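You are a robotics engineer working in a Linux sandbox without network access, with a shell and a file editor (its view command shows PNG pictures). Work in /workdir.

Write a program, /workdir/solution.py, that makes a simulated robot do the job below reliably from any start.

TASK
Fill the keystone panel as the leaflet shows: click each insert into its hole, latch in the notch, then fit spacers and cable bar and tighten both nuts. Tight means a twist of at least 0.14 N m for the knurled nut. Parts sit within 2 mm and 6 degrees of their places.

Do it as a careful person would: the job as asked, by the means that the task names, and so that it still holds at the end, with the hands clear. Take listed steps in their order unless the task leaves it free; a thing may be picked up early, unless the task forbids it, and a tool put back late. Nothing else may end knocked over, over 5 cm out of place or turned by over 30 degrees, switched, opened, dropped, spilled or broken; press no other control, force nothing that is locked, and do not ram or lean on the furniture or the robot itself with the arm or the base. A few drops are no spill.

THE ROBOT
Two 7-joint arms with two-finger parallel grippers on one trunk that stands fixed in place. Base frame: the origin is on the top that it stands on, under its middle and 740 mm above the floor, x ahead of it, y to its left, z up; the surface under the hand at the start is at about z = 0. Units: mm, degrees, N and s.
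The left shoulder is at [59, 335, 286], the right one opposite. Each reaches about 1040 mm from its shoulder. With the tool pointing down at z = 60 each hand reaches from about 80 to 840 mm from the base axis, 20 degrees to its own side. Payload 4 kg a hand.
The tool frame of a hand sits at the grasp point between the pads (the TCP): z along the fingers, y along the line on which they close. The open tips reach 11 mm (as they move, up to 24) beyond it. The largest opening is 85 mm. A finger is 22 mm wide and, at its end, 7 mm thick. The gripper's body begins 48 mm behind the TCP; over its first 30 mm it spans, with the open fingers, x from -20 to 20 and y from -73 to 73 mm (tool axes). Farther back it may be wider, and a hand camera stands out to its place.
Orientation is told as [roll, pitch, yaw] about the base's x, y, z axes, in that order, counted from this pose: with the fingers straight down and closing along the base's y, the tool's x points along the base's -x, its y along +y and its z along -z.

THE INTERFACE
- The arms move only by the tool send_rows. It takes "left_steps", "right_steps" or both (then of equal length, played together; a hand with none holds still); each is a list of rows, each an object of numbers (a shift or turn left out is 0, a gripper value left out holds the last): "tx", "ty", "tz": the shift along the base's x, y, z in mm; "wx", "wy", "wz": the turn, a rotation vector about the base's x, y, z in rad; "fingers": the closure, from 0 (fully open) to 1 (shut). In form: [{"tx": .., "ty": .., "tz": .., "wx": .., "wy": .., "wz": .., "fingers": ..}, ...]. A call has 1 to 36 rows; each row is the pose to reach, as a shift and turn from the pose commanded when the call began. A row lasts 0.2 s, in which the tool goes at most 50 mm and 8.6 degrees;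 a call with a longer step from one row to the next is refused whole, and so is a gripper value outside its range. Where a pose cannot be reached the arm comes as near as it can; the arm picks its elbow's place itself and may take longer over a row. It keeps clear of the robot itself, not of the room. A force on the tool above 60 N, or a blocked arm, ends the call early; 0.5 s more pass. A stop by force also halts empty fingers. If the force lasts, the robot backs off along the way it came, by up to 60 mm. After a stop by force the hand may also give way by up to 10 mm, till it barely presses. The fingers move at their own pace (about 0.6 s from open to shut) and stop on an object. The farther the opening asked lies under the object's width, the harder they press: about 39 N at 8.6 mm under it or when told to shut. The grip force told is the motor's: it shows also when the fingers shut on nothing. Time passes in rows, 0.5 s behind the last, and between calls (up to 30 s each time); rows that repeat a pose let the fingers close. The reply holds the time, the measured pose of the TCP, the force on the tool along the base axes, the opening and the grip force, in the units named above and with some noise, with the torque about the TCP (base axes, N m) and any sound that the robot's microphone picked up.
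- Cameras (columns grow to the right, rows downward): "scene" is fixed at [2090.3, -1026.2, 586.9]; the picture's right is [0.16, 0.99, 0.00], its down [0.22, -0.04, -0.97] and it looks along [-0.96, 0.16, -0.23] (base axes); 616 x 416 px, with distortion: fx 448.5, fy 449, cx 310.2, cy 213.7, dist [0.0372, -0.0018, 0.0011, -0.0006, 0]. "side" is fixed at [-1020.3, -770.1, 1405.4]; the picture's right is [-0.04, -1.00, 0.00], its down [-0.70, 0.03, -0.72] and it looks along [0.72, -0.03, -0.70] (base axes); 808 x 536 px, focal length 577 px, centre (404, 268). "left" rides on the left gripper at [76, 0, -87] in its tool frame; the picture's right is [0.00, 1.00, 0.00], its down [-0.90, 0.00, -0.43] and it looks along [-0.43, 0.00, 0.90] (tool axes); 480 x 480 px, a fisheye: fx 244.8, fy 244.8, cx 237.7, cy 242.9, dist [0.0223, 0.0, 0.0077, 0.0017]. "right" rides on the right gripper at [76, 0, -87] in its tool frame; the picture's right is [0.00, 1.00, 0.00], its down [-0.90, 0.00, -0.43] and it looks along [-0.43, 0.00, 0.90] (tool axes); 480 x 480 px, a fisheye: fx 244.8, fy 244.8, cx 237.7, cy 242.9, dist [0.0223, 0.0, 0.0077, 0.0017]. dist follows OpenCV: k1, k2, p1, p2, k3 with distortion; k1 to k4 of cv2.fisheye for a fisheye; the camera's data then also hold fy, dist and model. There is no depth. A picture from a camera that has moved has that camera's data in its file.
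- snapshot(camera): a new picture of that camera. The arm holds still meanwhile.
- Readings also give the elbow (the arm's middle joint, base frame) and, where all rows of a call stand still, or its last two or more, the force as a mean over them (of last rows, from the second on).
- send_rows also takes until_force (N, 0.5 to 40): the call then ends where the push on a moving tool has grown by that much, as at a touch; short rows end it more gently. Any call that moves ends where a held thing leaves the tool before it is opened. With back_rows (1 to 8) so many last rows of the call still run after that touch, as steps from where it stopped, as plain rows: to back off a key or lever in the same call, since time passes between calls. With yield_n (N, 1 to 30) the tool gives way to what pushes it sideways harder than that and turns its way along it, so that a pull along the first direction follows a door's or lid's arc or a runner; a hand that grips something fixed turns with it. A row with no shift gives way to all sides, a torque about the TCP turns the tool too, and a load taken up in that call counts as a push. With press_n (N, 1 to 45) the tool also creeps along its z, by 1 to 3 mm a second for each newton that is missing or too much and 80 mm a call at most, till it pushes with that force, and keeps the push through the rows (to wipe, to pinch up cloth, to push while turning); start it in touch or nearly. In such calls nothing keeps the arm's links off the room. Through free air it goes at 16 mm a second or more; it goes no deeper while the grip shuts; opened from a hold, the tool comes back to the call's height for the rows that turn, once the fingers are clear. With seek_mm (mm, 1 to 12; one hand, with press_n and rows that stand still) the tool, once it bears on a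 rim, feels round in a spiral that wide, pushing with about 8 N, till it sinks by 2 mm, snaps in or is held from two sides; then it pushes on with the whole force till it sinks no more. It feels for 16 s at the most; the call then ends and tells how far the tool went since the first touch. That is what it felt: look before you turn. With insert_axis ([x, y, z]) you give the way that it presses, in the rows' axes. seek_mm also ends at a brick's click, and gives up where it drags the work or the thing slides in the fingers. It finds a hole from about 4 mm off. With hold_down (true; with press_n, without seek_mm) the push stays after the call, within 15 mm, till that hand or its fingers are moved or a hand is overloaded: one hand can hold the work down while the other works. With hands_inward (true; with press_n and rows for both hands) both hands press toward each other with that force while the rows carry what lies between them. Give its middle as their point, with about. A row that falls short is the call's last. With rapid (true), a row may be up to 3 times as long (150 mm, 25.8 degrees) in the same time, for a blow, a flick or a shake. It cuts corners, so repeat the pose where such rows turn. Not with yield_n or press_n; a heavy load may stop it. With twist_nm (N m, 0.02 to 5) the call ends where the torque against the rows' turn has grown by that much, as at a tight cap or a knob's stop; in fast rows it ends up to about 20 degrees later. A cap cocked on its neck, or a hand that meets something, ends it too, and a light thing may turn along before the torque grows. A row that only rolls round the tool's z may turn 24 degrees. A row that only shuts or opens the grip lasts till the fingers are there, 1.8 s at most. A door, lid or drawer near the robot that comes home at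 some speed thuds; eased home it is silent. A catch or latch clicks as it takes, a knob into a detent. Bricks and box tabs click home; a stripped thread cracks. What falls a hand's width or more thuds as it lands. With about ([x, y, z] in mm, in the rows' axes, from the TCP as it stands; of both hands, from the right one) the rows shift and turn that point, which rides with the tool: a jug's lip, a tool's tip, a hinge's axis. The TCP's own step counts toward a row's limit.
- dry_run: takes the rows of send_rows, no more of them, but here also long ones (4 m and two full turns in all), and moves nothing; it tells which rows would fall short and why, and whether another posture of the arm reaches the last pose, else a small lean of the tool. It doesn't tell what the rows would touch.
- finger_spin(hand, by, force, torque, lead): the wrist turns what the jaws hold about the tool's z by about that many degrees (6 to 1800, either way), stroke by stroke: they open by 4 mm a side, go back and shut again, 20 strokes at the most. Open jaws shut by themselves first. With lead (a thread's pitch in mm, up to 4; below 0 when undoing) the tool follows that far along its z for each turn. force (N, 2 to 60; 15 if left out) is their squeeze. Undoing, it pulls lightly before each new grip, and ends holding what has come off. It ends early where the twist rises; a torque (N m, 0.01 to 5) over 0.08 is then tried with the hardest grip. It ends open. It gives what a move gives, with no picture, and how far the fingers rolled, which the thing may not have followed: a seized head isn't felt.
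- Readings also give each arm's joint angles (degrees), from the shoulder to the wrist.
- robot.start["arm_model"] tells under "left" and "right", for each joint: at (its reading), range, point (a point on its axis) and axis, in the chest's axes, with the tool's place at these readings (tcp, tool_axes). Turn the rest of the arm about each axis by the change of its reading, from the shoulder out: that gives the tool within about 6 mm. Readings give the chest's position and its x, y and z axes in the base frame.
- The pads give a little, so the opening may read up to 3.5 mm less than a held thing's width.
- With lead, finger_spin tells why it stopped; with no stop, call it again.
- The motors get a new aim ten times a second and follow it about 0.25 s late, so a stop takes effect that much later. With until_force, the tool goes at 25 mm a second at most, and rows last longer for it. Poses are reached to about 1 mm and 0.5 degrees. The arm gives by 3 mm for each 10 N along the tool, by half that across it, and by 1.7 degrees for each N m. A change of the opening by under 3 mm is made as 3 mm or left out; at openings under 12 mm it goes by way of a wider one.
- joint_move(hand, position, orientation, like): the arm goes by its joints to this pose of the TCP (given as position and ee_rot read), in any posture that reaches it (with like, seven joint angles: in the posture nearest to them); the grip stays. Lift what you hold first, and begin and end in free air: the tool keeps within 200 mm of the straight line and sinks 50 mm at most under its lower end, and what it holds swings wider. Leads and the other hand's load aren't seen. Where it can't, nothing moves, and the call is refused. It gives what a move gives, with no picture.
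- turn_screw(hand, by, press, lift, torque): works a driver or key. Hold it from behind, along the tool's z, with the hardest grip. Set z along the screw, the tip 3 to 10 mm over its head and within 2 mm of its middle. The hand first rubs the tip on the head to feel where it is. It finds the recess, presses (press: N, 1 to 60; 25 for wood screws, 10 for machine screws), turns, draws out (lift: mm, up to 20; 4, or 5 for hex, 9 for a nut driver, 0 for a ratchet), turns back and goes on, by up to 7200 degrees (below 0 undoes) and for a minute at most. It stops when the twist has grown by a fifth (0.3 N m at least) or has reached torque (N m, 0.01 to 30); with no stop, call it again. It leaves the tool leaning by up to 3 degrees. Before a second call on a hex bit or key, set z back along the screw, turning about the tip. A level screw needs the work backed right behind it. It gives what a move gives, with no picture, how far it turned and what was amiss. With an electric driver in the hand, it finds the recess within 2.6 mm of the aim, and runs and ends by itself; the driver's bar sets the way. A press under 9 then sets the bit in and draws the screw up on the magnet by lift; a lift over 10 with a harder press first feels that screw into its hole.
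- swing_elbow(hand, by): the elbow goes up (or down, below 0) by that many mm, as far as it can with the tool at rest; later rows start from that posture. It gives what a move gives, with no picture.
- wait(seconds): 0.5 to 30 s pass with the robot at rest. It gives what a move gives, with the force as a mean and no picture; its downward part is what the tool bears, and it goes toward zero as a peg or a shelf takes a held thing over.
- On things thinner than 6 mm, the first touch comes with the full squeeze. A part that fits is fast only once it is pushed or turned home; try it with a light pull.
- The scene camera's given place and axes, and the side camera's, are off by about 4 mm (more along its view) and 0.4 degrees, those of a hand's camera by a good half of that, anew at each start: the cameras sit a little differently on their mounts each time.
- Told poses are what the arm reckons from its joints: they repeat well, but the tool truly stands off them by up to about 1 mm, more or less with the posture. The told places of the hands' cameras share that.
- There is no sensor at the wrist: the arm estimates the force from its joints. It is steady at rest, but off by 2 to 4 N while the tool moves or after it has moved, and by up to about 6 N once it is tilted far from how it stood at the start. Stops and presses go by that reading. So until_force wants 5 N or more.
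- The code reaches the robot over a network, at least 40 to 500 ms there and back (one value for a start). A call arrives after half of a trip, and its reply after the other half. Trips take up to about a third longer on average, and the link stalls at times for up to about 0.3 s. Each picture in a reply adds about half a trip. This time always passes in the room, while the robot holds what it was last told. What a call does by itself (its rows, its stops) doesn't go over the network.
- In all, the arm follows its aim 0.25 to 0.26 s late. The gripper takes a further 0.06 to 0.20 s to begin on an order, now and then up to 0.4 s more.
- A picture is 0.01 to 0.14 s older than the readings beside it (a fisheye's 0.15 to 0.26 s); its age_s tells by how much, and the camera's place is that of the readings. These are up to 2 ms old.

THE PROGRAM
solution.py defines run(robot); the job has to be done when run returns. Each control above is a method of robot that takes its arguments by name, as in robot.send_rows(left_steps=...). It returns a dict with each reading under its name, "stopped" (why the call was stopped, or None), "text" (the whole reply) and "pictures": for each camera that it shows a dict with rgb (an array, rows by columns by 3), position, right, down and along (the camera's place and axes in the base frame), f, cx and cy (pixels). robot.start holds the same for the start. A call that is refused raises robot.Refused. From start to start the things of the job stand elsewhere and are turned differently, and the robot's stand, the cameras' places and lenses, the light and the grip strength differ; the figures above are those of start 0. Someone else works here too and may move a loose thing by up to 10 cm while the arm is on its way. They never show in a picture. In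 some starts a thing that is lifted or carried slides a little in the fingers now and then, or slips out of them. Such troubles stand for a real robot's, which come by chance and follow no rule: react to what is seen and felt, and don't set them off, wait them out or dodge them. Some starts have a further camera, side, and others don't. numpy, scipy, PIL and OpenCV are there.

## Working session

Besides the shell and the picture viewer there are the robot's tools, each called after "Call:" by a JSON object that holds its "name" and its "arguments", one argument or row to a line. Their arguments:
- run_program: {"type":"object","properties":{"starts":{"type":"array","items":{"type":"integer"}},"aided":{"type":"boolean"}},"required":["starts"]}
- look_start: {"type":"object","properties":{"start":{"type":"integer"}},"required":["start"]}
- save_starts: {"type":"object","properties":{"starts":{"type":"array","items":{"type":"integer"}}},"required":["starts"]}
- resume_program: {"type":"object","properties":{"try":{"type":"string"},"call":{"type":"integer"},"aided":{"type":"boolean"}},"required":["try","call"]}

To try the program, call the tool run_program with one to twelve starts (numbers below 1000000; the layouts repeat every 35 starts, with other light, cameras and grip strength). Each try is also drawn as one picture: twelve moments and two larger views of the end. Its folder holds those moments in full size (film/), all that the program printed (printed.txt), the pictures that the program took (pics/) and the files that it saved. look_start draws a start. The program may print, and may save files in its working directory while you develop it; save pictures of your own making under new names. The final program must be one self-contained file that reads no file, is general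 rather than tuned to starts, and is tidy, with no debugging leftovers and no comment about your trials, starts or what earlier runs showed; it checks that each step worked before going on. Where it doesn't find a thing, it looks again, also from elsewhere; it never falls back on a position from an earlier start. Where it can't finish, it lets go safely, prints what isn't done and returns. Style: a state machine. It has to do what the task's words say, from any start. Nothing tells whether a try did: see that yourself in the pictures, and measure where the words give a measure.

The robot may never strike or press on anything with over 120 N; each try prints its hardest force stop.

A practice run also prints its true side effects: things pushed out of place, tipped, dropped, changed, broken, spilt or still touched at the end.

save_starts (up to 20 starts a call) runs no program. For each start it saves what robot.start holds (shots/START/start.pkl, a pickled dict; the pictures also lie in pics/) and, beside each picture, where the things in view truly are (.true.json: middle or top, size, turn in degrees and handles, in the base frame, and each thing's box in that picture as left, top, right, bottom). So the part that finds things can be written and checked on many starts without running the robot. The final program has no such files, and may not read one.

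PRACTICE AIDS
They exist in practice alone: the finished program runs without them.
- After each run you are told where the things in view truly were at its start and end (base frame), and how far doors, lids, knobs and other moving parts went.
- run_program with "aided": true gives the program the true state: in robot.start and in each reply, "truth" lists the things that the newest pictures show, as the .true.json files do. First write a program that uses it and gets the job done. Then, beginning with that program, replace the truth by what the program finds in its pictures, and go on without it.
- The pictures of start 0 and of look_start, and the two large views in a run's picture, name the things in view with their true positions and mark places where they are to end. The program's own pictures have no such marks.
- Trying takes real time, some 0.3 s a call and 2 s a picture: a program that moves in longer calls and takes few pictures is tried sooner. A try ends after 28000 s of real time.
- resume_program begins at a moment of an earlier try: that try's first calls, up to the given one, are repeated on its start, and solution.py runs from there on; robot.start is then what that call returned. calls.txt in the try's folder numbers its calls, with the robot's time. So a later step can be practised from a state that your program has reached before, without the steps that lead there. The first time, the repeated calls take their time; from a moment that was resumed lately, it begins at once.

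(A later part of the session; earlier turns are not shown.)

```bash
cd /workdir && cat src/40_arm.py
```

```text
# ---------------------------------------------------------------- the arms

FINGERS_DOWN = np.diag([-1.0, 1.0, -1.0])
UPPER_ARM, FOREARM, HAND_LENGTH = 421.0, 314.0, 309.0
GIVE, SIDE_GIVE = 0.3, 0.2      # mm that the arm yields for each N along the tool and across it
SHOULDERS = {"right": np.array([59.0, -335.0, 286.0]), "left": np.array([59.0, 335.0, 286.0])}
MIRROR = {"right": 1, "left": -1}       # the sense in which the rolling joints count
PARKING = {"right": -70, "left": 45}    # bearings from the shoulders
TRAVEL_HEIGHTS = (0, 85, 105, 125, 150, 190, 250, 330)
HAND_BODY = [Box((-38, 38), (-38, 38), (-260, -90)), Box((-48, 48), (-48, 48), (-355, -260)),
             Box((-60, -35), (-25, 25), (-125, -80)), Box((62, 101), (-17, 17), (-122, -84)),
             Box((30, 86), (-47, 47), (-168, -140))]
HAND_BODY_SKIN = np.vstack([box.skin(max(13, box.half.min() * 0.7)) for box in HAND_BODY])


class Trouble(Exception):
    """A step did not go as planned."""


def tool_axes(stances):
    yaw, tilt = np.radians(stances[..., 3]), np.radians(stances[..., 4])
    ahead = np.stack([-np.cos(yaw), -np.sin(yaw), 0 * yaw], -1)
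    across = np.stack([-np.sin(yaw), np.cos(yaw), 0 * yaw], -1)
    cos, sin = np.cos(tilt)[..., None], np.sin(tilt)[..., None]
    return np.stack([cos * ahead + sin * UP, across, sin * ahead - cos * UP], -1)


def tool_pose(stance):
    return Pose(tool_axes(stance), stance[:3])


def stance_of(tool):
    return np.r_[tool.p, heading(tool.R[:, 1]) - 90, np.degrees(np.arctan2(tool.R[2, 0], -tool.R[2, 2]))]


def stances_with(point, places, yaws, tilts):
    """The stances that bring a point of the tool frame to the places."""
    yaws, tilts, _ = np.broadcast_arrays(yaws, tilts, np.asarray(places)[..., 0])
    stances = np.stack([0 * yaws] * 3 + [yaws, tilts], -1).astype(float)
    stances[..., :3] = places - tool_axes(stances) @ point
    return stances


def raised(stance, by):
    return stance + np.multiply.outer(by, [0, 0, 1, 0, 0])


def wrist_of(side, stances):
    """The wrist's place, counted from the shoulder."""
    return stances[..., :3] - HAND_LENGTH * tool_axes(stances)[..., 2] - SHOULDERS[side]


def winding(side, stances):
    """How far the hand is turned from having its camera on the side away from the shoulder."""
    return wrap(stances[..., 3] - heading(wrist_of(side, stances)) - 180)


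class Posture:
    """How an arm stands at some stances with its elbow up."""

    def __init__(self, side, stances):
        self.wrist, axes = wrist_of(side, stances), tool_axes(stances)
        self.length = np.linalg.norm(self.wrist, axis=-1)
        outward = unit(self.wrist * [1, 1, 0])
        slope = np.arcsin(self.wrist[..., 2] / self.length) + np.arccos(
            np.clip((UPPER_ARM ** 2 + self.length ** 2 - FOREARM ** 2) / (2 * UPPER_ARM * self.length), -1, 1))
        self.lean = 90 - np.degrees(slope)
        self.elbow = UPPER_ARM * (np.cos(slope)[..., None] * outward + np.sin(slope)[..., None] * UP)
        self.forearm = unit(self.wrist - self.elbow)
        self.bend, hinge = angle_between(self.forearm, axes[..., 2]), np.cross(self.forearm, axes[..., 2])
        self.forearm_roll = angle_between(hinge, np.cross(UP, outward))
        self.hand_roll = np.maximum(angle_between(hinge, -axes[..., 1]), np.abs(winding(side, stances)))

    def passable(self, least_lean):
        return (self.length > 258) & (self.length < 722) & (self.lean > least_lean) \
            & (self.bend > 10) & (self.bend < 115)


def strain(side, stances):
    """How awkward the stances are: 0 when easy, infinite when out of reach."""
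    arm, total = Posture(side, stances), 0.0
    inward = heading(arm.wrist) * MIRROR[side]
    for value, easy, limit in ((arm.length, 640, 718), (arm.length, 340, 266), (arm.lean, 16, 5), (arm.bend, 90, 112),
                               (arm.bend, 40, 16), (arm.forearm_roll, 60, 120), (arm.hand_roll, 120, 181),
                               (inward, 76, 88), (inward, -100, -150)):
        share = np.maximum((value - easy) / (limit - easy), 0)
        total = total + np.where(share > 1, np.inf, 2 * share ** 2)
    return total


class Hand:
    """Points on a hand with a given opening and load, each with the margin that it needs."""

    def __init__(self, side, gap, load=()):
        spacings, margins = np.repeat([[4, 6, 9, 14], [0, 0.5, 3, 6]], 2, axis=1)
        fingers = zip(finger_boxes(gap, tip_length(gap - 16)), spacings, margins)
        knuckles = np.interp(gap, (0, OPEN_GAP), (63, 75))
        groups = [(HAND_BODY_SKIN, 8.0), (Box((-20, 20), (-knuckles, knuckles), (-100, -48)).skin(14), 6.0)] \
            + [(box.skin(6), 0.0) for box in load] \
            + [(box.skin(spacing), margin) for box, spacing, margin in fingers]
        self.side, self.points = side, np.vstack([points for points, _ in groups])
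        self.margins = np.concatenate([np.full(len(points), margin) for points, margin in groups])

    def clearance(self, room, stances, thinning=1):
        """How far the hand and the forearm stay from the room at each stance, beyond their margins."""
        stances = np.atleast_2d(stances)
        points = self.points[::thinning] @ tool_axes(stances).transpose(0, 2, 1) + stances[:, None, :3]
        arm = Posture(self.side, stances)
        forearm = SHOULDERS[self.side] + arm.wrist - np.multiply.outer([60, 130, 200], arm.forearm)
        return np.minimum((room.distance(points) - self.margins[::thinning]).min(1),
                          room.distance(forearm, 90).min(0) - 60)


def subdivided(stances, shift, angle):
    """The way through the stances in steps of at most that shift and angle, without its start."""
    steps = []
    for a, b in zip(stances, stances[1:]):
        size = max(np.linalg.norm((b - a)[:3]) / shift, np.linalg.norm((b - a)[3:]) / angle)
        if size > 1e-6:
            steps.extend(np.linspace(a, b, int(np.ceil(size)) + 1)[1:])
    return np.array(steps or [stances[-1]])


def unwound(stances):
    """The same stances, with no jump of a whole turn from one to the next."""
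    stances = np.vstack(stances)
    stances[:, 3] = np.unwrap(stances[:, 3], period=360)
    return stances


def courses(side, start, goal, radii):
    """Yields courses between two stances: the straight one, then arcs round the shoulder."""
    share = np.linspace(0, 1, 11)
    straight, hump = start + share[:, None] * (goal - start), np.minimum(1.6 * np.sin(np.pi * share), 1)
    yield straight
    ends = wrist_of(side, straight[[0, -1]])
    bearing = np.radians(np.interp(share, (0, 1), heading(ends)))
    radius = np.interp(share, (0, 1), np.hypot(ends[:, 0], ends[:, 1]))
    for middle_radius, middle_tilt in itertools.product((radius, *radii), (straight[:, 4], 0)):
        arc = straight.copy()
        arc[:, 4] += hump * (middle_tilt - arc[:, 4])
        arc[:, :2] += (radius + hump * (middle_radius - radius))[:, None] * np.c_[np.cos(bearing), np.sin(bearing)] \
            - wrist_of(side, arc)[:, :2]
        yield arc


def doorway(hand, room, stance, needed):
    """The stance itself if the hand can rise freely from it, else one beside it from which it can."""
    def headroom(stance):
        return hand.clearance(room, raised(stance, np.array([50, 85, 120]))).min()
    if headroom(stance) > 9:
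        return stance
    asides = [stance + np.r_[turn(z=bearing) @ [50, 0, 15], 0, 0] for bearing in range(0, 360, 30)]
    asides = [aside for aside in asides if Posture(hand.side, aside).passable(2)
              and hand.clearance(room, subdivided([stance, aside], 10, 5)).min() > needed]
    return max(asides, key=headroom, default=stance)


def ways(hand, room, start, goal, wound):
    """Yields clear ways up, across and down between two stances, the lowest first. None winds past the wrist's stop."""
    side, goal = hand.side, goal.copy()
    goal[3] = start[3] + winding(side, goal) - wound + heading(wrist_of(side, goal)) - heading(wrist_of(side, start))
    needed = min(8.0, hand.clearance(room, [start, goal]).min() - 0.5)
    first, last = (doorway(hand, room, stance, needed) for stance in (start, goal))
    from_awkward = not Posture(side, start).passable(2)
    for least_lean, radii in ((2, (290, 380, 480)), (-25, (230, 190))):
        for height, course in itertools.product(TRAVEL_HEIGHTS, courses(side, first, last, radii)):
            course = raised(course, np.maximum(height - course[:, 2], 0))
            way = subdivided([start, first, *course, last, goal], 12, 5)
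            if Posture(side, way[from_awkward * len(way) // 2:]).passable(least_lean).all() \
                    and hand.clearance(room, course, 5).min() > 8 \
                    and hand.clearance(room, subdivided(course, 12, 5)).min() > 8 \
                    and hand.clearance(room, way).min() > needed:
                yield way


def polar(side, stance, wound):
    """A stance as the wrist's bearing, radius and height from the shoulder, the winding and the tilt."""
    wrist = wrist_of(side, stance)
    return np.array([heading(wrist), np.hypot(*wrist[:2]), wrist[2], wound, stance[4]])


def from_polar(side, nodes):
    bearing, radius, height, wound, tilt = nodes.T
    wrists = np.c_[radius * np.cos(np.radians(bearing)), radius * np.sin(np.radians(bearing)), height]
    return stances_with(-HAND_LENGTH * UP, SHOULDERS[side] + wrists, bearing + 180 + wound, tilt)


def detours(hand, room, start, goal, wound, seed=0):
    """Yields clear ways between two stances over a map of places round the shoulder, the shortest first."""
    side, needed = hand.side, min(8.0, hand.clearance(room, [start, goal]).min() - 0.5)
    ends = np.array([polar(side, start, wound), polar(side, goal, winding(side, goal))])
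    random, spans = np.random.default_rng(seed), np.vstack([ends, ends * [1, 1, 1, 0.5, 0]])
    nodes = random.uniform(spans.min(0) - [15, 0, 0, 25, 10], spans.max(0) + [15, 0, 0, 25, 10], (500, 5))
    nodes[:, 1:3] = random.uniform((180, 60), (660, 450), (500, 2))
    nodes = np.vstack([ends + [0, 0, 40, 0, 0], ends + [0, -60, 60, 0, 0], ends + [0, 0, 90, 0, 0], nodes])
    stances = from_polar(side, nodes)
    free = Posture(side, stances).passable(-25) & (hand.clearance(room, stances, 3) > 16)
    nodes = np.vstack([ends, nodes[free][:90]])
    steps = np.abs(nodes[:, None] - nodes) / [1.2, 12, 12, 5, 2.5]
    ease = 1 + np.minimum(strain(side, from_polar(side, nodes)), 4) / 2
    lengths = (np.linalg.norm(steps, axis=-1) + 4) * (ease[:, None] + ease)

    def stretch(a, b):
        return from_polar(side, np.linspace(nodes[a], nodes[b], int(steps[a, b].max()) + 2))

    @cache
    def is_clear(a, b):
        way = stretch(a, b)
        away = np.linalg.norm(way[:, None, :3] - [start[:3], goal[:3]], axis=-1).min(1)
        margins = np.minimum(needed + away / 8, 12)
        return np.all(Posture(side, way).passable(-25) | (away < 80)) \
            and all(np.all(hand.clearance(room, way, thinning) > margins) for thinning in (7, 1))

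    for _ in range(300):
        path, onward = [0], dijkstra(lengths, indices=1, return_predecessors=True)[1]
        while path[-1] != 1:
            if onward[path[-1]] < 0:
                return
            path.append(onward[path[-1]])
        edges = list(zip(path, path[1:]))
        blocked = next((edge for edge in edges if not is_clear(*sorted(edge))), None)
        if blocked is None:
            yield np.vstack([stretch(*edge) for edge in edges])
            blocked = max(edges, key=lambda edge: lengths[edge])
        lengths[blocked] = lengths[blocked[::-1]] = np.inf


class Arm:
    """One arm with its gripper and camera."""

    def __init__(self, robot, side):
        self.robot, self.side, self.reply = robot, side, robot.start
        self.mount, self.load, self.sounds = CAMERA_MOUNT, [], ""
        self.panel = None       # the panel's pose as this arm reckons it, once its camera is calibrated
        self.camera_offset = told_camera(robot.start["pictures"][side]).p - self.tool(CAMERA_MOUNT.p)

    def reading(self, name):
        return np.asarray(self.reply[f"{self.side}_{name}"], float)

    @property
    def tool(self):
        return Pose(turn(*self.reading("ee_rot")) @ FINGERS_DOWN, self.reading("position"))

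    @property
    def stance(self):
        return stance_of(self.tool)

    @property
    def gap(self):
        return float(self.reading("finger_gap"))

    @property
    def push(self):
        return float(self.reading("ft_force")[2])

    @property
    def snapped(self):
        """Whether a latch is among the sounds heard lately."""
        return "snap" in self.sounds

    @property
    def hand(self):
        return Hand(self.side, self.gap, self.load)

    @property
    def wound(self):
        """The present winding; the joints tell on which side of half a turn it lies."""
        joints = self.reading("joint angles")
        rolled = (joints[4] + joints[6]) * MIRROR[self.side]
        return rolled + wrap(winding(self.side, self.stance) - rolled)

    @property
    def twisted(self):
        """Whether the shoulder or the wrist has flipped over."""
        joints, bearing = self.reading("joint angles"), heading(wrist_of(self.side, self.stance))
        return abs(wrap(joints[0] - bearing * MIRROR[self.side])) > 75 or joints[5] < 0

    def look(self):
        picture = self.robot.snapshot(camera=self.side)["pictures"][self.side]
        tool = told_camera(picture) @ CAMERA_MOUNT.inverse
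        return View(picture, Pose(tool.R, tool.p - self.camera_offset), self.mount, self.gap)

    def rows(self, stances):
        tool = self.tool
        turns = Rotation.from_matrix(tool_axes(stances) @ tool.R.T).as_rotvec()
        for last, this in zip(turns, turns[1:]):
            axis = unit(this)
            this += axis * 2 * np.pi * np.round((last - this) @ axis / (2 * np.pi))
        return [dict(zip(("tx", "ty", "tz", "wx", "wy", "wz"), map(float, row)))
                for row in np.hstack([stances[:, :3] - tool.p, turns])]

    def note(self, reply):
        """Keeps a reply and tells why its call was stopped, if it was."""
        self.reply = reply
        self.sounds += str(reply.get("heard") or "")
        return reply["stopped"]

    def send(self, rows, **options):
        return self.note(self.robot.send_rows(**{f"{self.side}_steps": rows}, **options))

    def set_gap(self, gap):
        self.send([{"fingers": float(np.clip(1 - gap / OPEN_GAP, 0, 1))}])

    def reaches(self, way):
        """Asks the robot whether the arm can follow the way from where it is."""
        way = subdivided(unwound([self.stance, way]), 120, 20)
        way = way[np.unique(np.linspace(len(way) - 1, 0, 36).round().astype(int))]
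        try:
            text = self.robot.dry_run(**{f"{self.side}_steps": self.rows(way)})["text"]
        except self.robot.Refused as refusal:  # dev
            log('dry run refused', refusal)  # dev
            return False  # dev
        except self.robot.Refused:
            return False
        if "short" in text: log('dry', self.side, way[-1].round(), self.reading("joint angles"), text[:260])  # dev
        return "short" not in text

    def way_to(self, goal, room, onward=(), gap=None, maps=1):
        """A clear way to the stance that the arm can follow, along with what comes after it, or None."""
        task = Hand(self.side, self.gap if gap is None else gap, self.load), room, self.stance, goal, self.wound
        sources = [ways(*task)] + [detours(*task, seed) for seed in range(maps)]
        options = (way for source in sources for way in itertools.islice(source, 2))
        return next((way for way in options if self.reaches(np.vstack([way, *onward]))), None)

    def follow(self, way, room):
        """Goes along a way through free air, the slower the nearer things are, and comes to rest at its end."""
        points = unwound([self.stance, way])
        steps = np.diff(points, axis=0)
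        pace = np.clip(self.hand.clearance(room, way, 3) / 20, 0.35, 0.7 if self.load else 1.0)
        effort = np.r_[0, np.cumsum(np.maximum(np.linalg.norm(steps[:, :3], axis=1) / 40,
                                               np.linalg.norm(steps[:, 3:], axis=1) / 7.5) / pace + 1e-9)]
        marks = np.linspace(0, effort[-1], int(np.ceil(effort[-1])) + 1)
        stances = np.column_stack([np.interp(marks, effort, column) for column in points.T])
        for part in np.array_split(np.arange(1, len(marks)), int(np.ceil(len(marks) / 21))):
            if self.send(self.rows(stances[[part[0] - 1, *part, part[-1]]])):
                raise Trouble(f"the {self.side} arm was stopped: {self.reply['stopped']}")
            lag = np.linalg.norm(self.tool.p - stances[part[-1], :3]), self.tool.angle_to(tool_pose(stances[part[-1]]))
            if lag[0] > 2 or lag[1] > 1: log('lag', np.round(lag, 1), self.reading("joint angles"), self.reply['text'][-200:].replace(chr(10), ' '))  # dev
            if lag[0] > 5 or lag[1] > 3:
                raise Trouble(f"the {self.side} arm fell short of its aim")
            self.raise_elbow()
            if part[-1] < len(marks) - 1 and not self.reaches(stances[part[-1]:]):
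                raise Trouble(f"the {self.side} arm cannot go on")

    def raise_elbow(self):
        """Swings the elbow back up where the arm has let it drift aside."""
        sag = Posture(self.side, self.stance).elbow[2] + SHOULDERS[self.side][2] - self.reading("elbow")[2]
        if sag > 30:
            before = self.reading("joint angles")  # dev
            self.note(self.robot.swing_elbow(hand=self.side, by=float(min(sag, 400))))
            log('elbow', round(sag), before.round(), self.reading("joint angles").round(), self.reply['stopped'])  # dev

    def go(self, goal, room):
        way = self.way_to(goal, room, maps=6)
        if way is None:
            raise Trouble(f"the {self.side} arm has no clear way")
        self.follow(way, room)

    def slide(self, goal, step=8.0, **options):
        """Goes straight to a stance nearby and tells why it was stopped, if it was."""
        line = unwound([self.stance, goal])
        step = max(step, np.linalg.norm((line[1] - line[0])[:3]) / 35)
        return self.send(self.rows(subdivided(line, step, 4)), **options)

    def lower(self, goal, force=9.0):
        """Goes down to a stance unless it meets something, and tells how far above it the tool stays."""
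        idle_push, stalls = self.push, 0
        for height, step in ((4, 5), (0, 1.5)):
            while (before := self.stance[2]) > goal[2] + height + 1:
                if not self.slide(raised(goal, height), step, until_force=force):
                    break
                stalls += before - self.stance[2] < 2
                if stalls > 1 or self.push - idle_push > force / 2:
                    return self.stance[2] - goal[2]
        return self.stance[2] - goal[2]

    def lift(self, by):
        if self.slide(raised(self.stance, by)):
            raise Trouble(f"the {self.side} arm was stopped as it rose: {self.reply['stopped']}")

    def press(self, forces):
        """Pushes down with one force after the other until a latch is heard. Giving way aside keeps it from jamming."""
        for force in forces:
            if not self.snapped:
                tx, ty = map(float, SIDE_GIVE * self.reading("ft_force")[:2])
                self.send([{"tx": tx, "ty": ty}] * 4, press_n=force, insert_axis=[0, 0, -1])
                log('pushed', round(self.stance[2] - _JOB[0].goal[2], 1), round(self.push, 1), self.sounds, self.reading("ft_force")[:2])  # dev

    def ease(self, idle_push):
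        """Takes back the tool's push."""
        for _ in range(6):
            if self.push - idle_push > 5:
                self.send([{"tz": GIVE * (self.push - idle_push - 2)}])

    def aloft(self, bearing, height):
        """A stance at that bearing from the shoulder and that height over it, in which the arm is at ease."""
        place = SHOULDERS[self.side] + turn(z=bearing) @ [450, 0, height]
        return np.r_[place, bearing + 180 + np.clip(self.wound, -110, 110), 0]

    def park(self, room):
        """Swings the arm out to its own side."""
        self.untwist(room)
        self.go(self.aloft(PARKING[self.side], 25), room)

    def untwist(self, room):
        if self.twisted:
            self.straighten(room)

    def straighten(self, room):
        """Goes by the joints, high above the table, into the posture with the elbow up."""
        way = self.way_to(self.aloft(np.clip(heading(wrist_of(self.side, self.stance)), -60, 60), 70), room)
        if way is None:
            self.lift(max(340 - self.stance[2], 10))
        else:
            self.follow(way, room)
        bearing = -15 * MIRROR[self.side]
        goal = self.aloft(bearing, 70)
        like = [-15, 25, 0, 75, 0, 80, winding(self.side, goal) * MIRROR[self.side]]
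        if self.note(self.robot.joint_move(hand=self.side, position=goal[:3].tolist(),
                                           orientation=[0, 0, float(wrap(goal[3]))], like=list(map(float, like)))):
            raise Trouble(f"the {self.side} arm was stopped: {self.reply['stopped']}")
        log('straightened', self.reading("joint angles"))  # dev

    def look_at(self, target, room, screens, distance, slant=0.0, unlike=(), wound=None):
        """Takes a picture of the target, or gives None.

        It is taken from about that distance and that angle to the vertical, from another side than the
        views that it is to be unlike, and with about that winding.
        """
        yaw, tilt, up, aside, far = grid(np.arange(0, 360, 15), (-25, -12, 0, 15, 30, 45), (-2, -16, -30),
                                         (-28, -14, 0, 14, 28), distance * np.array([0.85, 1, 1.2, 1.5, 2])).T
        sights = unit(np.column_stack([np.tan(np.radians(aside)), np.tan(np.radians(up)), np.ones(len(up))]))
        stances = stances_with(self.mount.p, target, yaw, tilt)
        backward = -np.einsum("nij,nj->ni", tool_axes(stances), sights @ self.mount.R.T)
        stances[:, :3] += backward * far[:, None]
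        turning = np.abs(winding(self.side, stances) - (self.wound if wound is None else wound))
        cost = strain(self.side, stances) + ((angle_between(backward, UP) - slant) / 11) ** 2 \
            + 5 * np.abs(np.log(far / distance)) + (np.hypot(up, aside) / 50) ** 2 \
            + turning / (70 if wound is None else 20) + np.abs(tilt - self.stance[4]) / 70
        for view in unlike:
            cost += (np.maximum(50 - angle_between(backward, view.camera.p - target), 0) / 16) ** 2
        cost += 30 * screens.hide(target + 5 * UP, target + backward * far[:, None])
        order, hand, failures = np.argsort(cost)[:np.isfinite(cost).sum()], self.hand, 0
        for batch in np.array_split(order, len(order) // 40 + 1) if len(order) else ():
            for stance in stances[batch][hand.clearance(room, stances[batch], 7) > 14]:
                way = self.way_to(stance, room)
                if way is not None:
                    self.follow(way, room)
                    return self.look()
                failures += 1
                if failures > 12:
                    return None
        return None
```

```bash
cd /workdir && sed -n 1,330p src/60_job.py
```

```text
# ---------------------------------------------------------------- the job

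WORKING_GAP = 36
GENTLE_PUSHES, FIRM_PUSHES = (18, 22, 28), (37, 45)
NUT_TORQUE, NUT_LEAD = 0.22, 0.8
MOST_MOVES, MOST_SETBACKS, MOST_DOUBTS, MOST_TROUBLES = 16, 12, 3, 40
ANY_OUTCOME = range(UPSIDE_DOWN + 1)


class State(Enum):
    PREPARE = auto()
    FIND_PANEL = auto()
    SURVEY = auto()
    CHOOSE = auto()
    LOCATE = auto()
    PLAN = auto()
    SHOVE = auto()
    PICK = auto()
    SET_DOWN = auto()
    ALIGN = auto()
    CLICK = auto()
    PRESS = auto()
    SLIP_ON = auto()
    TIGHTEN = auto()
    CHECK = auto()
    RECOVER = auto()
    LEAVE = auto()
    DONE = auto()


@dataclass(eq=False)
class Part:
    kind: Kind
    seat: tuple                     # in the panel frame
    step: int                       # parts of the same step may be fitted in any order
    pose: Pose = None               # None while it is not known
    clicked: bool = False
    fitted: bool = False
    outcomes: range = ANY_OUTCOME   # those that would be a gain over its last move
    spent: set = field(default_factory=set)     # the arms that cannot get at it where it is
    moves: int = 0
    doubts: int = 0
    setbacks: int = 0


def leaflet_parts():
    """What the leaflet puts where."""
    return [Part(kind, (x, 0, 15), 0) for kind, x in zip(INSERT_KINDS, HOLE_XS)] \
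        + [Part(SPACER_KIND, (x, 0, PLATE_TOP), 1) for x in STUD_XS] + [Part(BAR_KIND, (0, 0, 56), 2)] \
        + [Part(NUT_KIND, (x, 0, 62), 3) for x in STUD_XS]


class Job:
    """The state machine. Each state is the method of its name, and gives the next state."""

    def __init__(self, robot):
        self.robot, self.parts = robot, leaflet_parts()
        self.arms = {side: Arm(robot, side) for side in SHOULDERS}
        self.arm, self.panel, self.surveys, self.surveyed, self.disproved = self.arms["right"], None, 0, False, []
        self.part = self.move = self.goal = None
        self.views, self.idle_push, self.troubles, self.panel_misses = [], 0.0, 0, 0

    def run(self):
        state = State.PREPARE
        while state is not State.DONE:
            trace(self, state)  # dev
            try:
                state = getattr(self, state.name.lower())()
            except (Trouble, self.robot.Refused) as trouble:
                print(f"{state.name}: {trouble}")
                self.troubles += 1
                state = State.DONE if state is State.LEAVE else State.RECOVER
        missing = [part.kind.name + " (not confirmed)" * part.fitted for part in self.parts
                   if not part.fitted or part.doubts >= MOST_DOUBTS]
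        print("Not done: " + ", ".join(missing) if missing else "The panel is filled and both nuts are tight.")

    # ------------------------------------------------------------ what is known

    def seat_of(self, part):
        return self.panel @ Pose(p=part.seat)

    def has_entered(self, part, pose):
        """Whether the part, in that pose, is the right way round in its hole or on its stud."""
        kind, seat = part.kind, self.seat_of(part)
        x, y, z = seat.inverse(pose(kind.middle)) - kind.middle
        return np.hypot(x, y) < 3.5 and z < kind.mouth - part.seat[2] + 1 and difference(kind, pose, seat) < 10

    def boxes(self, without=None):
        """Everything that the hand has to keep clear of."""
        if self.panel is None:
            return ROBOT_BOXES + [Box((-2000, 2000), (-2000, 2000), (0, 275))]
        boxes = fixed_boxes(self.panel) + [part.kind.box(part.pose, 0.3 if part.fitted else 2.5)
                                           for part in self.parts if part.pose and part is not without]
        return boxes if self.surveyed else boxes + [Box((-480, 480), (-250, 170), (0, 60), self.panel)]

    @property
    def room(self):
        return Room(self.boxes())

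    @property
    def ground(self):
        return Ground(self.panel, [part.kind.box(part.pose) for part in self.parts if part.fitted])

    def screens(self, without=None):
        """What may hide things in a picture."""
        fixed = [box.placed(self.panel) for box in [BOARD, LEAFLET] + HOLDER + PEGS] + ROBOT_BOXES
        return Room(fixed + [part.kind.box(part.pose) for part in self.parts if part.pose and part is not without])

    def balanced(self, view, without=None):
        return view.balanced(self.panel, [(part.kind.box(part.pose, 1), part.kind.paints)
                                          for part in self.parts if part.pose and part is not without])

    def look_at(self, target, distance, without=None, **wishes):
        """A list with one view of the target, or an empty one."""
        self.arm.untwist(self.room)
        view = self.arm.look_at(target, self.room, self.screens(without), distance, **wishes)
        return [self.balanced(view, without)] if view else []

    def calibrate(self):
        """Finds how the camera sits on the hand, from views of the panel with the hand turned several ways."""
        views, first = [], np.sign(self.arm.wound)
        for wound, x, distance in ((100, 50, 175), (100, -50, 115), (30, -50, 175), (0, 50, 115), (-30, 0, 215),
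                                   (-100, -50, 175), (-100, 50, 115)):
            views += self.look_at(self.panel([x, 25, 50]), distance, wound=wound * first, slant=15, unlike=views[-1:])
        screens = self.screens()
        panel = fit(views, FRAME, self.panel, (5, 5, 0.1, 0.02, 0.02, 3), (10, 7, 4, 3, 3, 3), screens,
                    mount_spreads=(3, 3, 3, 0.4, 0.4, 0.4)) if len(views) > 3 else None
        if panel is None or edge_support(views, FRAME, panel, screens)[0] < 0.3:
            raise Trouble(f"the {self.arm.side} camera does not make out the panel")
        log('calibrated', self.arm.side, len(views), panel.p, round(panel.yaw, 2), views[0].mount.p - CAMERA_MOUNT.p, edge_support(views, FRAME, panel, screens))  # dev
        self.arm.mount, self.arm.panel = views[0].mount, Pose(turn(z=panel.yaw), panel.p * [1, 1, 0])

    def work_with(self, side):
        """Makes that arm the working one; the other waits at its own side."""
        if side != self.arm.side:
            self.arm.park(self.room)
            self.arm = self.arms[side]
        if self.arm.panel is None:
            self.calibrate()
        self.panel = self.arm.panel
        for part in self.parts:
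            if part.fitted:
                part.pose = self.seat_of(part)

    # ------------------------------------------------------------ finding things

    def prepare(self):
        """Raises both hands over all that stands on the table, and swings the left one out of the way."""
        for arm in self.arms.values():
            if arm.stance[2] < 315:
                arm.lift(320 - arm.stance[2])
            arm.set_gap(WORKING_GAP)
        self.arms["left"].park(self.room)
        self.arm.untwist(self.room)
        return State.FIND_PANEL

    def find_panel(self):
        for stance in ((440, -200, 320, -90, 0), (520, -330, 320, -130, 0), (400, -60, 320, -90, 0),
                       (440, -560, 320, -180, 0)):
            self.arm.go(np.array(stance, float), self.room)
            view = self.arm.look()
            panel = spot_panel(view)
            panel = fit([view.balanced(panel)], FRAME, panel, (5, 5, 0.1, 0.1, 0.1, 3), (5, 3, 3))
            log('panel', panel.p, round(panel.yaw, 1), edge_support([view], FRAME, panel))  # dev
            if edge_support([view], FRAME, panel)[0] > 0.38:
                self.panel = panel
                return State.SURVEY
        raise Trouble("the panel was not found")

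    def survey(self):
        """Looks the board and its surroundings over for all the parts that are still loose."""
        loose, views, self.surveyed = [part for part in self.parts if not part.fitted], [], False
        self.work_with("right")
        shift = np.array([35 * ((self.surveys + 1) % 3 - 1), 0, 0])
        self.surveys += 1
        for xs, ys, slant in ((range(-280, 281, 140), (-40, 100), 0), (range(-360, 361, 180), (-140, 60), 20)):
            for part in loose:
                part.pose, part.spent = None, set()
            stops = [(x, ys[0], 26) for x in xs] + [(x, ys[1], 26) for x in xs[::-1]]
            for stop in self.panel(stops + shift):
                views += self.look_at(stop, 220, slant=slant)
            if len(views) < 3:
                raise Trouble("the arm finds no places to look from")
            if self.search(views, loose):
                break
        log('survey', len(views), [(part.kind.name[:3], part.pose and tuple(self.panel.inverse(part.pose(part.kind.middle)).round().astype(int).tolist())) for part in loose])  # dev
        self.surveyed = True
        return State.CHOOSE

    def search(self, views, loose):
        """Finds the loose parts in the views, and tells whether that leaves no doubt.

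        Of two alike, each is meant for the seat on its own side.
        """
        small = [part for part in loose if part.kind is not BAR_KIND]
        for part in set(loose) - set(small):
            part.pose = find_bar([self.balanced(view) for view in views], self.panel, self.screens())
        found = find_small_parts([self.balanced(view) for view in views], self.ground, [part.kind for part in small],
                                 self.screens(), self.disproved)
        for part, sighting in zip(small, found):
            part.pose = sighting and sighting.pose
        for first, second in zip(small, small[1:]):
            if first.kind is second.kind and second.pose and (first.pose.p - second.pose.p) @ self.panel.R[:, 0] > 0:
                first.pose, second.pose = second.pose, first.pose
        return all(part.pose for part in loose) and all(sighting.score > 300 for sighting in found)

    def choose(self):
        """Takes on the next part of the present step.

        Parts close to the panel go first, while there is still room, and one that has given trouble waits.
        """
        pending = [part for part in self.parts if not part.fitted]
        pending = [part for part in pending if part.step == pending[0].step
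                   and part.moves < MOST_MOVES and part.setbacks < MOST_SETBACKS]
        if not pending:
            return State.LEAVE
        if not any(part.pose for part in pending):
            for part in pending:
                part.setbacks += 2
            return State.SURVEY
        self.part = min((part for part in pending if part.pose), key=lambda part: (
            part.setbacks // 3, np.any(np.abs(self.panel.inverse(part.pose.p)[:2]) > (110, 65))))
        return State.LOCATE

    def locate(self):
        """Tells from close views how the part lies."""
        part, kind, screens = self.part, self.part.kind, self.screens(self.part)
        self.work_with(self.arm.side)
        spot, self.views, sighting = part.pose(kind.middle), [], None
        for count, along in enumerate((-70, 70, 0, -70, 70), 1):
            target = part.pose(kind.middle + [along * (kind is BAR_KIND), 0, 0])
            self.views += self.look_at(target, 125, part, slant=30, unlike=self.views)
            if len(self.views) < count:
                break
            if count >= 3:
                sighting = refitted(self.views, kind, part.pose, BAR_ADRIFT, screens) if kind is BAR_KIND \
                    else identify(self.views, kind, spot, self.ground, screens, part.pose)
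                log('sighting', sighting_text(self, sighting))  # dev
                if sighting.fill < -0.1 or sighting.lead > 45 and sighting.edges > 0.36:
                    break
        if sighting is None:
            part.spent.add(self.arm.side)
            return State.PLAN
        if sighting.merit < 0.42 or sighting.edges < 0.25:
            self.disproved.append((kind, spot))
            raise Trouble(f"the {kind.name} is not where it was last seen")
        part.pose = sighting.pose
        for twin in self.parts:
            if twin.kind is kind and not twin.fitted and self.has_entered(twin, sighting.pose):
                part.pose, twin.pose, self.part = twin.pose, part.pose, twin
        return State.PLAN

    def planner(self, thorough=False):
        arm_costs = {"right": 0.0, "left": 8.0} if self.arm.side == "right" else {"right": 2.0, "left": 1.5}
        return Planner(self.part.kind, self.seat_of(self.part), self.panel, self.boxes(self.part), arm_costs, thorough)

    def options(self, part):
        """Yields the moves that the arms might make with the part, the best first."""
        gains = set(part.outcomes)
        for outcomes, thorough in ((gains, False), (set(ANY_OUTCOME) - gains, False), (set(ANY_OUTCOME), True)):
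            yield from self.planner(thorough).moves(part.pose, outcomes, set(SHOULDERS) - part.spent)

    def plan(self):
        """Settles on the best move that an arm can really make, and goes above the part."""
        part, arm, room = self.part, self.arm, self.room
        arm.untwist(room)
        for count, move in enumerate(itertools.islice(self.options(part), 30)):
            if move.side != arm.side and count == 0:
                log('change to', move.side, move_text(move))  # dev
                part.moves += 1
                self.work_with(move.side)
                return State.LOCATE
            if move.side == arm.side:
                onward = [move.pick, move.above_pick, move.way, move.place]
                way = arm.way_to(move.above_pick, room, onward, move.opening)
                if way is not None:
                    log('move', move_text(move))  # dev
                    self.move = move
                    part.moves += 1
                    arm.set_gap(move.opening)
                    arm.follow(way, room)
                    return State.PICK
        if arm.side not in part.spent:
            part.spent.add(arm.side)
            return State.PLAN
        return State.SHOVE

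    # ------------------------------------------------------------ handling a part

    def shove(self):
        """Pushes a part that the jaws cannot get round into the open."""
        part = self.part
        part.setbacks, part.spent = part.setbacks + 1, set()
        for side, gap, start, end in itertools.islice(self.planner().shoves(part.pose), 12):
            self.work_with(side)
            arm, above = self.arm, raised(start, 40)
            way = arm.way_to(above, self.room, [start, end], gap)
            if way is not None:
                log('shove', side, gap, self.panel.inverse(start[:3]).round(), start[3:], (end - start).round())  # dev
                arm.set_gap(gap)
                arm.follow(way, self.room)
                end = raised(end, arm.lower(raised(start, -3), 6) - 2.3)
                log('lowered', wrap(arm.stance - start).round(1))  # dev
                arm.slide(end, 3.0, until_force=14)
                log('shoved', wrap(arm.stance - start).round(1), arm.reply['stopped'])  # dev
                arm.lift(40)
                arm.set_gap(WORKING_GAP)
                return State.SURVEY
        print(f"There is no way to take the {part.kind.name} for now.")
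        part.setbacks += 2
        return State.CHOOSE

    def pick(self):
        """Looks once more, takes the part and lifts it. One that has entered already might lift the panel along."""
        arm, part, kind, move = self.arm, self.part, self.part.kind, self.move
        view, screens = self.balanced(arm.look(), part), self.screens(part)
        sighting = judge([view], kind, part.pose, patches_of([view], kind, part.pose), screens)
        if sighting.fill < -0.2 and sighting.edges < 0.2 and part.setbacks < 3:
            log('last look', round(sighting.fill, 2), round(sighting.edges, 2))  # dev
            raise Trouble(f"the {kind.name} has moved")
        pose = fit_part([view, view] + self.views, kind, part.pose, (1, 1, 0.5, 1, 1, 2), (3, 3), screens)
        move.pick[:3] += pose(kind.middle) - part.pose(kind.middle)
        log('last look', pose(kind.middle) - part.pose(kind.middle), round(sighting.fill, 2), round(sighting.edges, 2))  # dev
        if arm.lower(move.pick) > 2:
            raise Trouble(f"the fingers met something at the {kind.name}")
        arm.set_gap(max(move.width - 9, 0))
        if arm.gap > move.width - 7.5:
            arm.set_gap(0)
```

```bash
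cd /workdir && sed -n 330,580p src/60_job.py; cat dev/replay.py; ls runs/044_start252; ls runs/044_start252/pics | tail -20
```

```text
            arm.set_gap(0)
        log('grip', arm.gap, round(move.width, 1), (arm.stance - move.pick)[:3])  # dev
        if arm.gap < 6 or abs(arm.gap - move.width) > (3.5 if move.outcome == FITTED else 7.5):
            raise Trouble(f"the fingers did not close on the {kind.name} as planned")
        move.width = arm.gap
        move.held = Pose(p=arm.tool.inverse(move.pick[:3]) * [1, 0, 1]) @ move.held
        if move.outcome == FITTED:
            move.held = self.in_hand(self.balanced(arm.look(), part), (1, 0.7, 0.1, 0.3, 0.7, 0.7))
        part.pose, part.spent, arm.load, arm.sounds = None, set(), [kind.box(move.held)], ""
        if move.outcome == FITTED and self.has_entered(part, pose):
            height = (pose(kind.middle) - self.seat_of(part)(kind.middle))[2]
            self.goal, self.idle_push = raised(arm.stance, -height), arm.push
            return self.fitting
        arm.lift(move.above_pick[2] - arm.stance[2])
        return State.ALIGN if move.outcome == FITTED else State.SET_DOWN

    def in_hand(self, view, spreads):
        """Where the view shows the part in the hand."""
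        pose = fit_part([view], self.part.kind, view.tool @ self.move.held, spreads, (5, 3, 3), self.screens(self.part),
                        view.tool.R)
        log('in hand', held_text(self, view, pose))  # dev
        return view.tool.inverse @ pose

    def holds(self):
        return bool(self.arm.load) and self.arm.gap > 0.5 * self.move.width

    def carry(self, goal):
        self.arm.go(goal, self.room)
        if not self.holds():
            raise Trouble(f"the {self.part.kind.name} slipped out of the fingers")

    def release(self, height):
        """Lets go of the part and rises from it."""
        arm = self.arm
        arm.ease(self.idle_push)
        self.part.pose, arm.load = arm.tool @ self.move.held, []
        arm.set_gap(self.move.opening)
        self.part.clicked |= arm.snapped
        arm.lift(height)

    def set_down(self):
        """Stands or lays the part down, to take it anew from there."""
        part, move = self.part, self.move
        self.carry(move.above_place)
        self.idle_push = self.arm.push
        left = self.arm.lower(raised(move.place, -0.5), 7)
        log('set down', round(left, 1), round(self.arm.push - self.idle_push, 1))  # dev
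        self.surveyed &= bool(left < 9)
        if left > (40 if move.undone else 9):
            raise Trouble(f"something is in the way of the {part.kind.name}")
        self.release(move.above_place[2] - self.arm.stance[2] + 10)
        part.outcomes = ANY_OUTCOME if move.undone else range(move.outcome)
        return State.LOCATE if self.surveyed else State.SURVEY

    def seat_in(self, views, screens=()):
        """Where the views show the part's seat; the panel has some play in its holder."""
        screens = Room([*screens, *(part.kind.box(part.pose) for part in self.parts if part.pose)])
        panel = fit(views, FRAME, self.panel, (1.5, 1.5, 0.1, 0.02, 0.02, 0.5), (4, 3, 3), screens, self.part.seat)
        log('panel', panel(self.part.seat) - self.panel(self.part.seat), round(wrap(panel.yaw - self.panel.yaw), 2), np.array(edge_support(views, FRAME, panel, screens)))  # dev
        self.panel_misses = 0 if edge_support(views, FRAME, panel, screens)[0] > 0.18 else self.panel_misses + 1
        if self.panel_misses:
            raise Trouble("the panel does not show in its holder")
        return panel @ Pose(p=self.part.seat)

    def aim(self, seat):
        """The stance that puts the part, as it is held, into the seat."""
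        move = self.move
        stance = move.place if self.part.kind.is_round else stance_of(seat @ move.held.inverse)
        if abs(wrap(stance[3] - move.place[3])) > 90:
            stance = stance_of(seat @ Pose(turn(z=180)) @ move.held.inverse)
        return stances_with(move.held.p, seat.p, *stance[3:])

    def align(self):
        """Brings the part just above its hole or stud, by a picture that shows both."""
        arm, part, kind, move = self.arm, self.part, self.part.kind, self.move
        depth = kind.mouth - part.seat[2]
        self.carry(move.above_place)
        if arm.lower(raised(self.aim(self.seat_of(part)), depth + 8)) > 3:
            self.surveyed = False
            raise Trouble(f"something is in the way of the {kind.name}")
        view = self.balanced(arm.look())
        held = self.in_hand(view, (1.5, 0.3, 1.5, 0.3, 5, 0.5))
        if np.linalg.norm(held(kind.top) - move.held(kind.top)) > 1.2 or held.angle_to(move.held) > 5:
            raise Trouble(f"the {kind.name} slid in the fingers")
        self.goal, self.idle_push = self.aim(self.seat_in([view], [kind.box(view.tool @ held)])), arm.push
        for height in (4, 2):
            arm.slide(raised(self.goal, depth + height), 1.5)
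        log('aimed', wrap(arm.stance - self.goal - [0, 0, depth, 0, 0]))  # dev
        return self.fitting

    @property
    def fitting(self):
        """The state that fits the part."""
        states = {NUT_KIND: State.TIGHTEN, SPACER_KIND: State.SLIP_ON, BAR_KIND: State.SLIP_ON}
        return states.get(self.part.kind, State.CLICK)

    def height(self):
        """How far the held part is above its seat."""
        return self.arm.stance[2] - self.goal[2]

    def enter(self):
        """Feeds the part into its hole or onto its stud, feeling round for it where it bears on the rim."""
        arm, depth = self.arm, self.part.kind.mouth - self.part.seat[2]
        for _ in range(2):
            if self.height() > depth - 2 and arm.push - self.idle_push < 5:
                arm.slide(raised(self.goal, depth - 6), 1.0, until_force=9)
                log('entered', round(depth - self.height(), 1), round(arm.push - self.idle_push, 1), (arm.stance - self.goal)[:2])  # dev
        if self.height() > depth - 2:
            arm.send([{}] * 3, press_n=10, seek_mm=3, insert_axis=[0, 0, -1])
            log('sought', round(depth - self.height(), 1), (arm.stance - self.goal)[:2], arm.reply['stopped'])  # dev
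            self.goal[:2] = arm.stance[:2]
        if self.height() > depth - 2 or not self.holds():
            raise Trouble(f"the {self.part.kind.name} does not go in")

    def click(self):
        """Pushes an insert home, as far as the grip on it allows. One that sticks is looked at, not forced."""
        self.enter()
        self.arm.press(GENTLE_PUSHES)
        sticks = self.height() > 5.5
        if not sticks:
            self.arm.press(FIRM_PUSHES[:1])
        self.release(35)
        if self.part.clicked:
            return State.CHECK
        if sticks:
            print(f"The {self.part.kind.name} sticks in the mouth of its hole.")
            self.part.setbacks += 1
        return State.LOCATE if sticks else State.PRESS

    def press(self):
        """Presses an insert that has not clicked or stands askew with the shut fingertips."""
        self.part.pose = self.seat_of(self.part)
        for side, self.goal in itertools.islice(self.planner().presses(), 8):
            self.work_with(side)
            arm, room = self.arm, self.room
            way = arm.way_to(raised(self.goal, 30), room, [self.goal])
            if way is not None:
                log('press', side, self.goal.round())  # dev
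                arm.follow(way, room)
                arm.set_gap(0)
                self.idle_push, arm.sounds = arm.push, ""
                if arm.lower(self.goal) < 10:
                    arm.press(GENTLE_PUSHES if self.part.clicked else GENTLE_PUSHES + FIRM_PUSHES)
                arm.ease(self.idle_push)
                self.part.clicked |= arm.snapped
                arm.lift(35)
                arm.set_gap(WORKING_GAP)
                break
        return State.CHECK

    def slip_on(self):
        """Lets a spacer or the bar down the studs."""
        self.enter()
        if self.arm.lower(raised(self.goal, -1), 12) > 3.5:
            raise Trouble(f"the {self.part.kind.name} does not go down")
        log('down', round(self.height(), 1), round(self.arm.push - self.idle_push, 1))  # dev
        self.release(45)
        return State.CHECK

    def tighten(self):
        """Sets a nut on its stud and spins it down until it is tight."""
        arm = self.arm
        if self.height() > 4.5:
            arm.slide(raised(self.goal, 3.5), 0.7, until_force=6)
        log('nut on', round(self.height(), 1), round(arm.push - self.idle_push, 1), (arm.stance - self.goal)[:2])  # dev
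        if not self.holds():
            raise Trouble("the nut slipped out of the fingers")
        arm.ease(self.idle_push)
        self.part.pose, arm.load = self.seat_of(self.part), []
        for height in (3, 1, 1, 1, 1):
            stop = arm.note(self.robot.finger_spin(hand=arm.side, by=1800, force=15, torque=NUT_TORQUE, lead=NUT_LEAD))
            log('spin', round(self.height(), 1), arm.reply.get('fingers rolled'), arm.gap, stop, arm.sounds, arm.reading('torque'))  # dev
            if stop or arm.gap < self.move.width:
                break
            arm.lift(height - self.height())
        arm.lift(35)
        if "torque" not in str(stop):
            raise Trouble("the nut did not come tight")
        return State.CHECK

    def check(self):
        """Looks whether the part sits in its seat; one that is not quite home is taken on again."""
        part, kind, screens = self.part, self.part.kind, self.screens(self.part)
        part.pose, views, sighting, is_insert = self.seat_of(part), [], None, kind in INSERT_KINDS
        spreads = (1.5, 1.5, 2, 5, 5, 3) if is_insert else (1, 1, 2, 1, 1, 1)
        allowed = 4.5 if kind is BAR_KIND else 2.0      # long edges tell little of the bar's height
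        for along in (-80, 80, -80, 80):
            target = part.pose(0.9 * kind.top + [along * (kind is BAR_KIND), 0, 0])
            views += self.look_at(target, 120, part, slant=25, unlike=views)
            if len(views) > 1:
                seat = self.seat_in(views)
                sighting = refitted(views, kind, seat, spreads, screens)
                off = np.linalg.norm(sighting.pose(kind.middle) - seat(kind.middle))
                log('check', sighting_text(self, sighting), round(off, 1), round(difference(kind, sighting.pose, seat), 1))  # dev
                if sighting.edges > 0.3 and off < allowed and difference(kind, sighting.pose, seat) < 4.5:
                    part.fitted = part.clicked or not is_insert
                    break
        if sighting and sighting.edges < 0.25:
            part.pose, part.clicked = None, False
            raise Trouble(f"the {kind.name} is not in its seat")
        if not part.fitted:
            part.doubts += 1
            print(f"The {kind.name} may not be quite home.")
            if part.doubts < MOST_DOUBTS:
                return State.PRESS if is_insert else State.LOCATE
            part.fitted = True
        return State.CHOOSE

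    # ------------------------------------------------------------ when something went wrong, and at the end

    def recover(self):
        """Puts a held part back unless it has latched, or backs away with an empty hand and looks round anew."""
        arm, part, move = self.arm, self.part, self.move
        if self.troubles > (MOST_TROUBLES if self.panel else 2) or self.panel_misses > 2:
            return State.LEAVE
        arm.note(self.robot.wait(seconds=0.5))
        if self.panel is None:
            return State.PREPARE
        if part and not part.fitted:
            part.setbacks += 1
        if self.holds():
            arm.ease(self.idle_push)
            if arm.snapped:
                self.release(35)
                return State.CHECK
            arm.lift(max(move.above_place[2] - arm.stance[2], 10))
            if arm.twisted or move.undone:
                arm.straighten(self.room)
            move.place, move.above_place, move.undone = move.pick, move.above_pick, True
            return State.SET_DOWN
        arm.load = []
        if arm.gap < 30:
            arm.set_gap(max(arm.gap + 8, 20))
        if arm.stance[2] < 85:
            arm.lift(95 - arm.stance[2])
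        return State.SURVEY

    def leave(self):
        """Lets go safely and takes the hand away from the work."""
        arm = self.arm
        if self.holds():
            self.idle_push = arm.push
            arm.lower(raised(arm.stance, -arm.tool(TIP_POINT)[2]), 7)
            self.release(40)
        if arm.stance[2] < 160:
            arm.lift(170 - arm.stance[2])
        return State.DONE


def run(robot):
    Job(robot).run()
"""views of a try: V=replay(TRY) -> (views by snapshot number (1-based), panel)"""
import json,re
exec(open('/workdir/dev/load.py').read())
def replay(run,side='right',gap=36):
    num=lambda x:int(x.split('/')[-1].split('_')[0])
    fs=sorted((x for x in glob.glob(f'/workdir/runs/{run}/pics/*.png') if num(x)>0),key=num)
    L=open(f'/workdir/runs/{run}/log.txt').read()
    m=re.search(r'calibrated '+side+r' (\d+) \[(.*?)\] (\S+)',L);panel=Pose(turn(z=float(m.group(3))),np.array(m.group(2).split(),float)*[1,1,0])
    def view(n,mount=CAMERA_MOUNT):
        p=json.load(open(fs[n-1][:-3]+'json'));p['rgb']=cv2.imread(fs[n-1])[...,::-1]
        return View(p,told_camera(p)@CAMERA_MOUNT.inverse,mount,gap)
    V=[view(n).balanced(panel) for n in range(2,9)]
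    sc=Room([b.placed(panel) for b in [BOARD,LEAFLET]+HOLDER+PEGS]+ROBOT_BOXES)
    panel=fit(V,FRAME,panel,(5,5,.1,.02,.02,3),(10,7,4,3,3,3),sc,mount_spreads=(3,3,3,.4,.4,.4))
    panel=Pose(turn(z=panel.yaw),panel.p*[1,1,0])
    return (lambda n:view(n,V[0].mount).balanced(panel)),panel,sc
calls.txt
film
film.png
pics
printed.txt
solution.py
697_right.json
697_right.png
700_right.json
700_right.png
703_right.json
703_right.png
707_right.json
707_right.png
710_right.json
710_right.png
713_right.json
713_right.png
716_right.json
716_right.png
719_right.json
719_right.png
722_right.json
722_right.png
725_right.json
725_right.png
```

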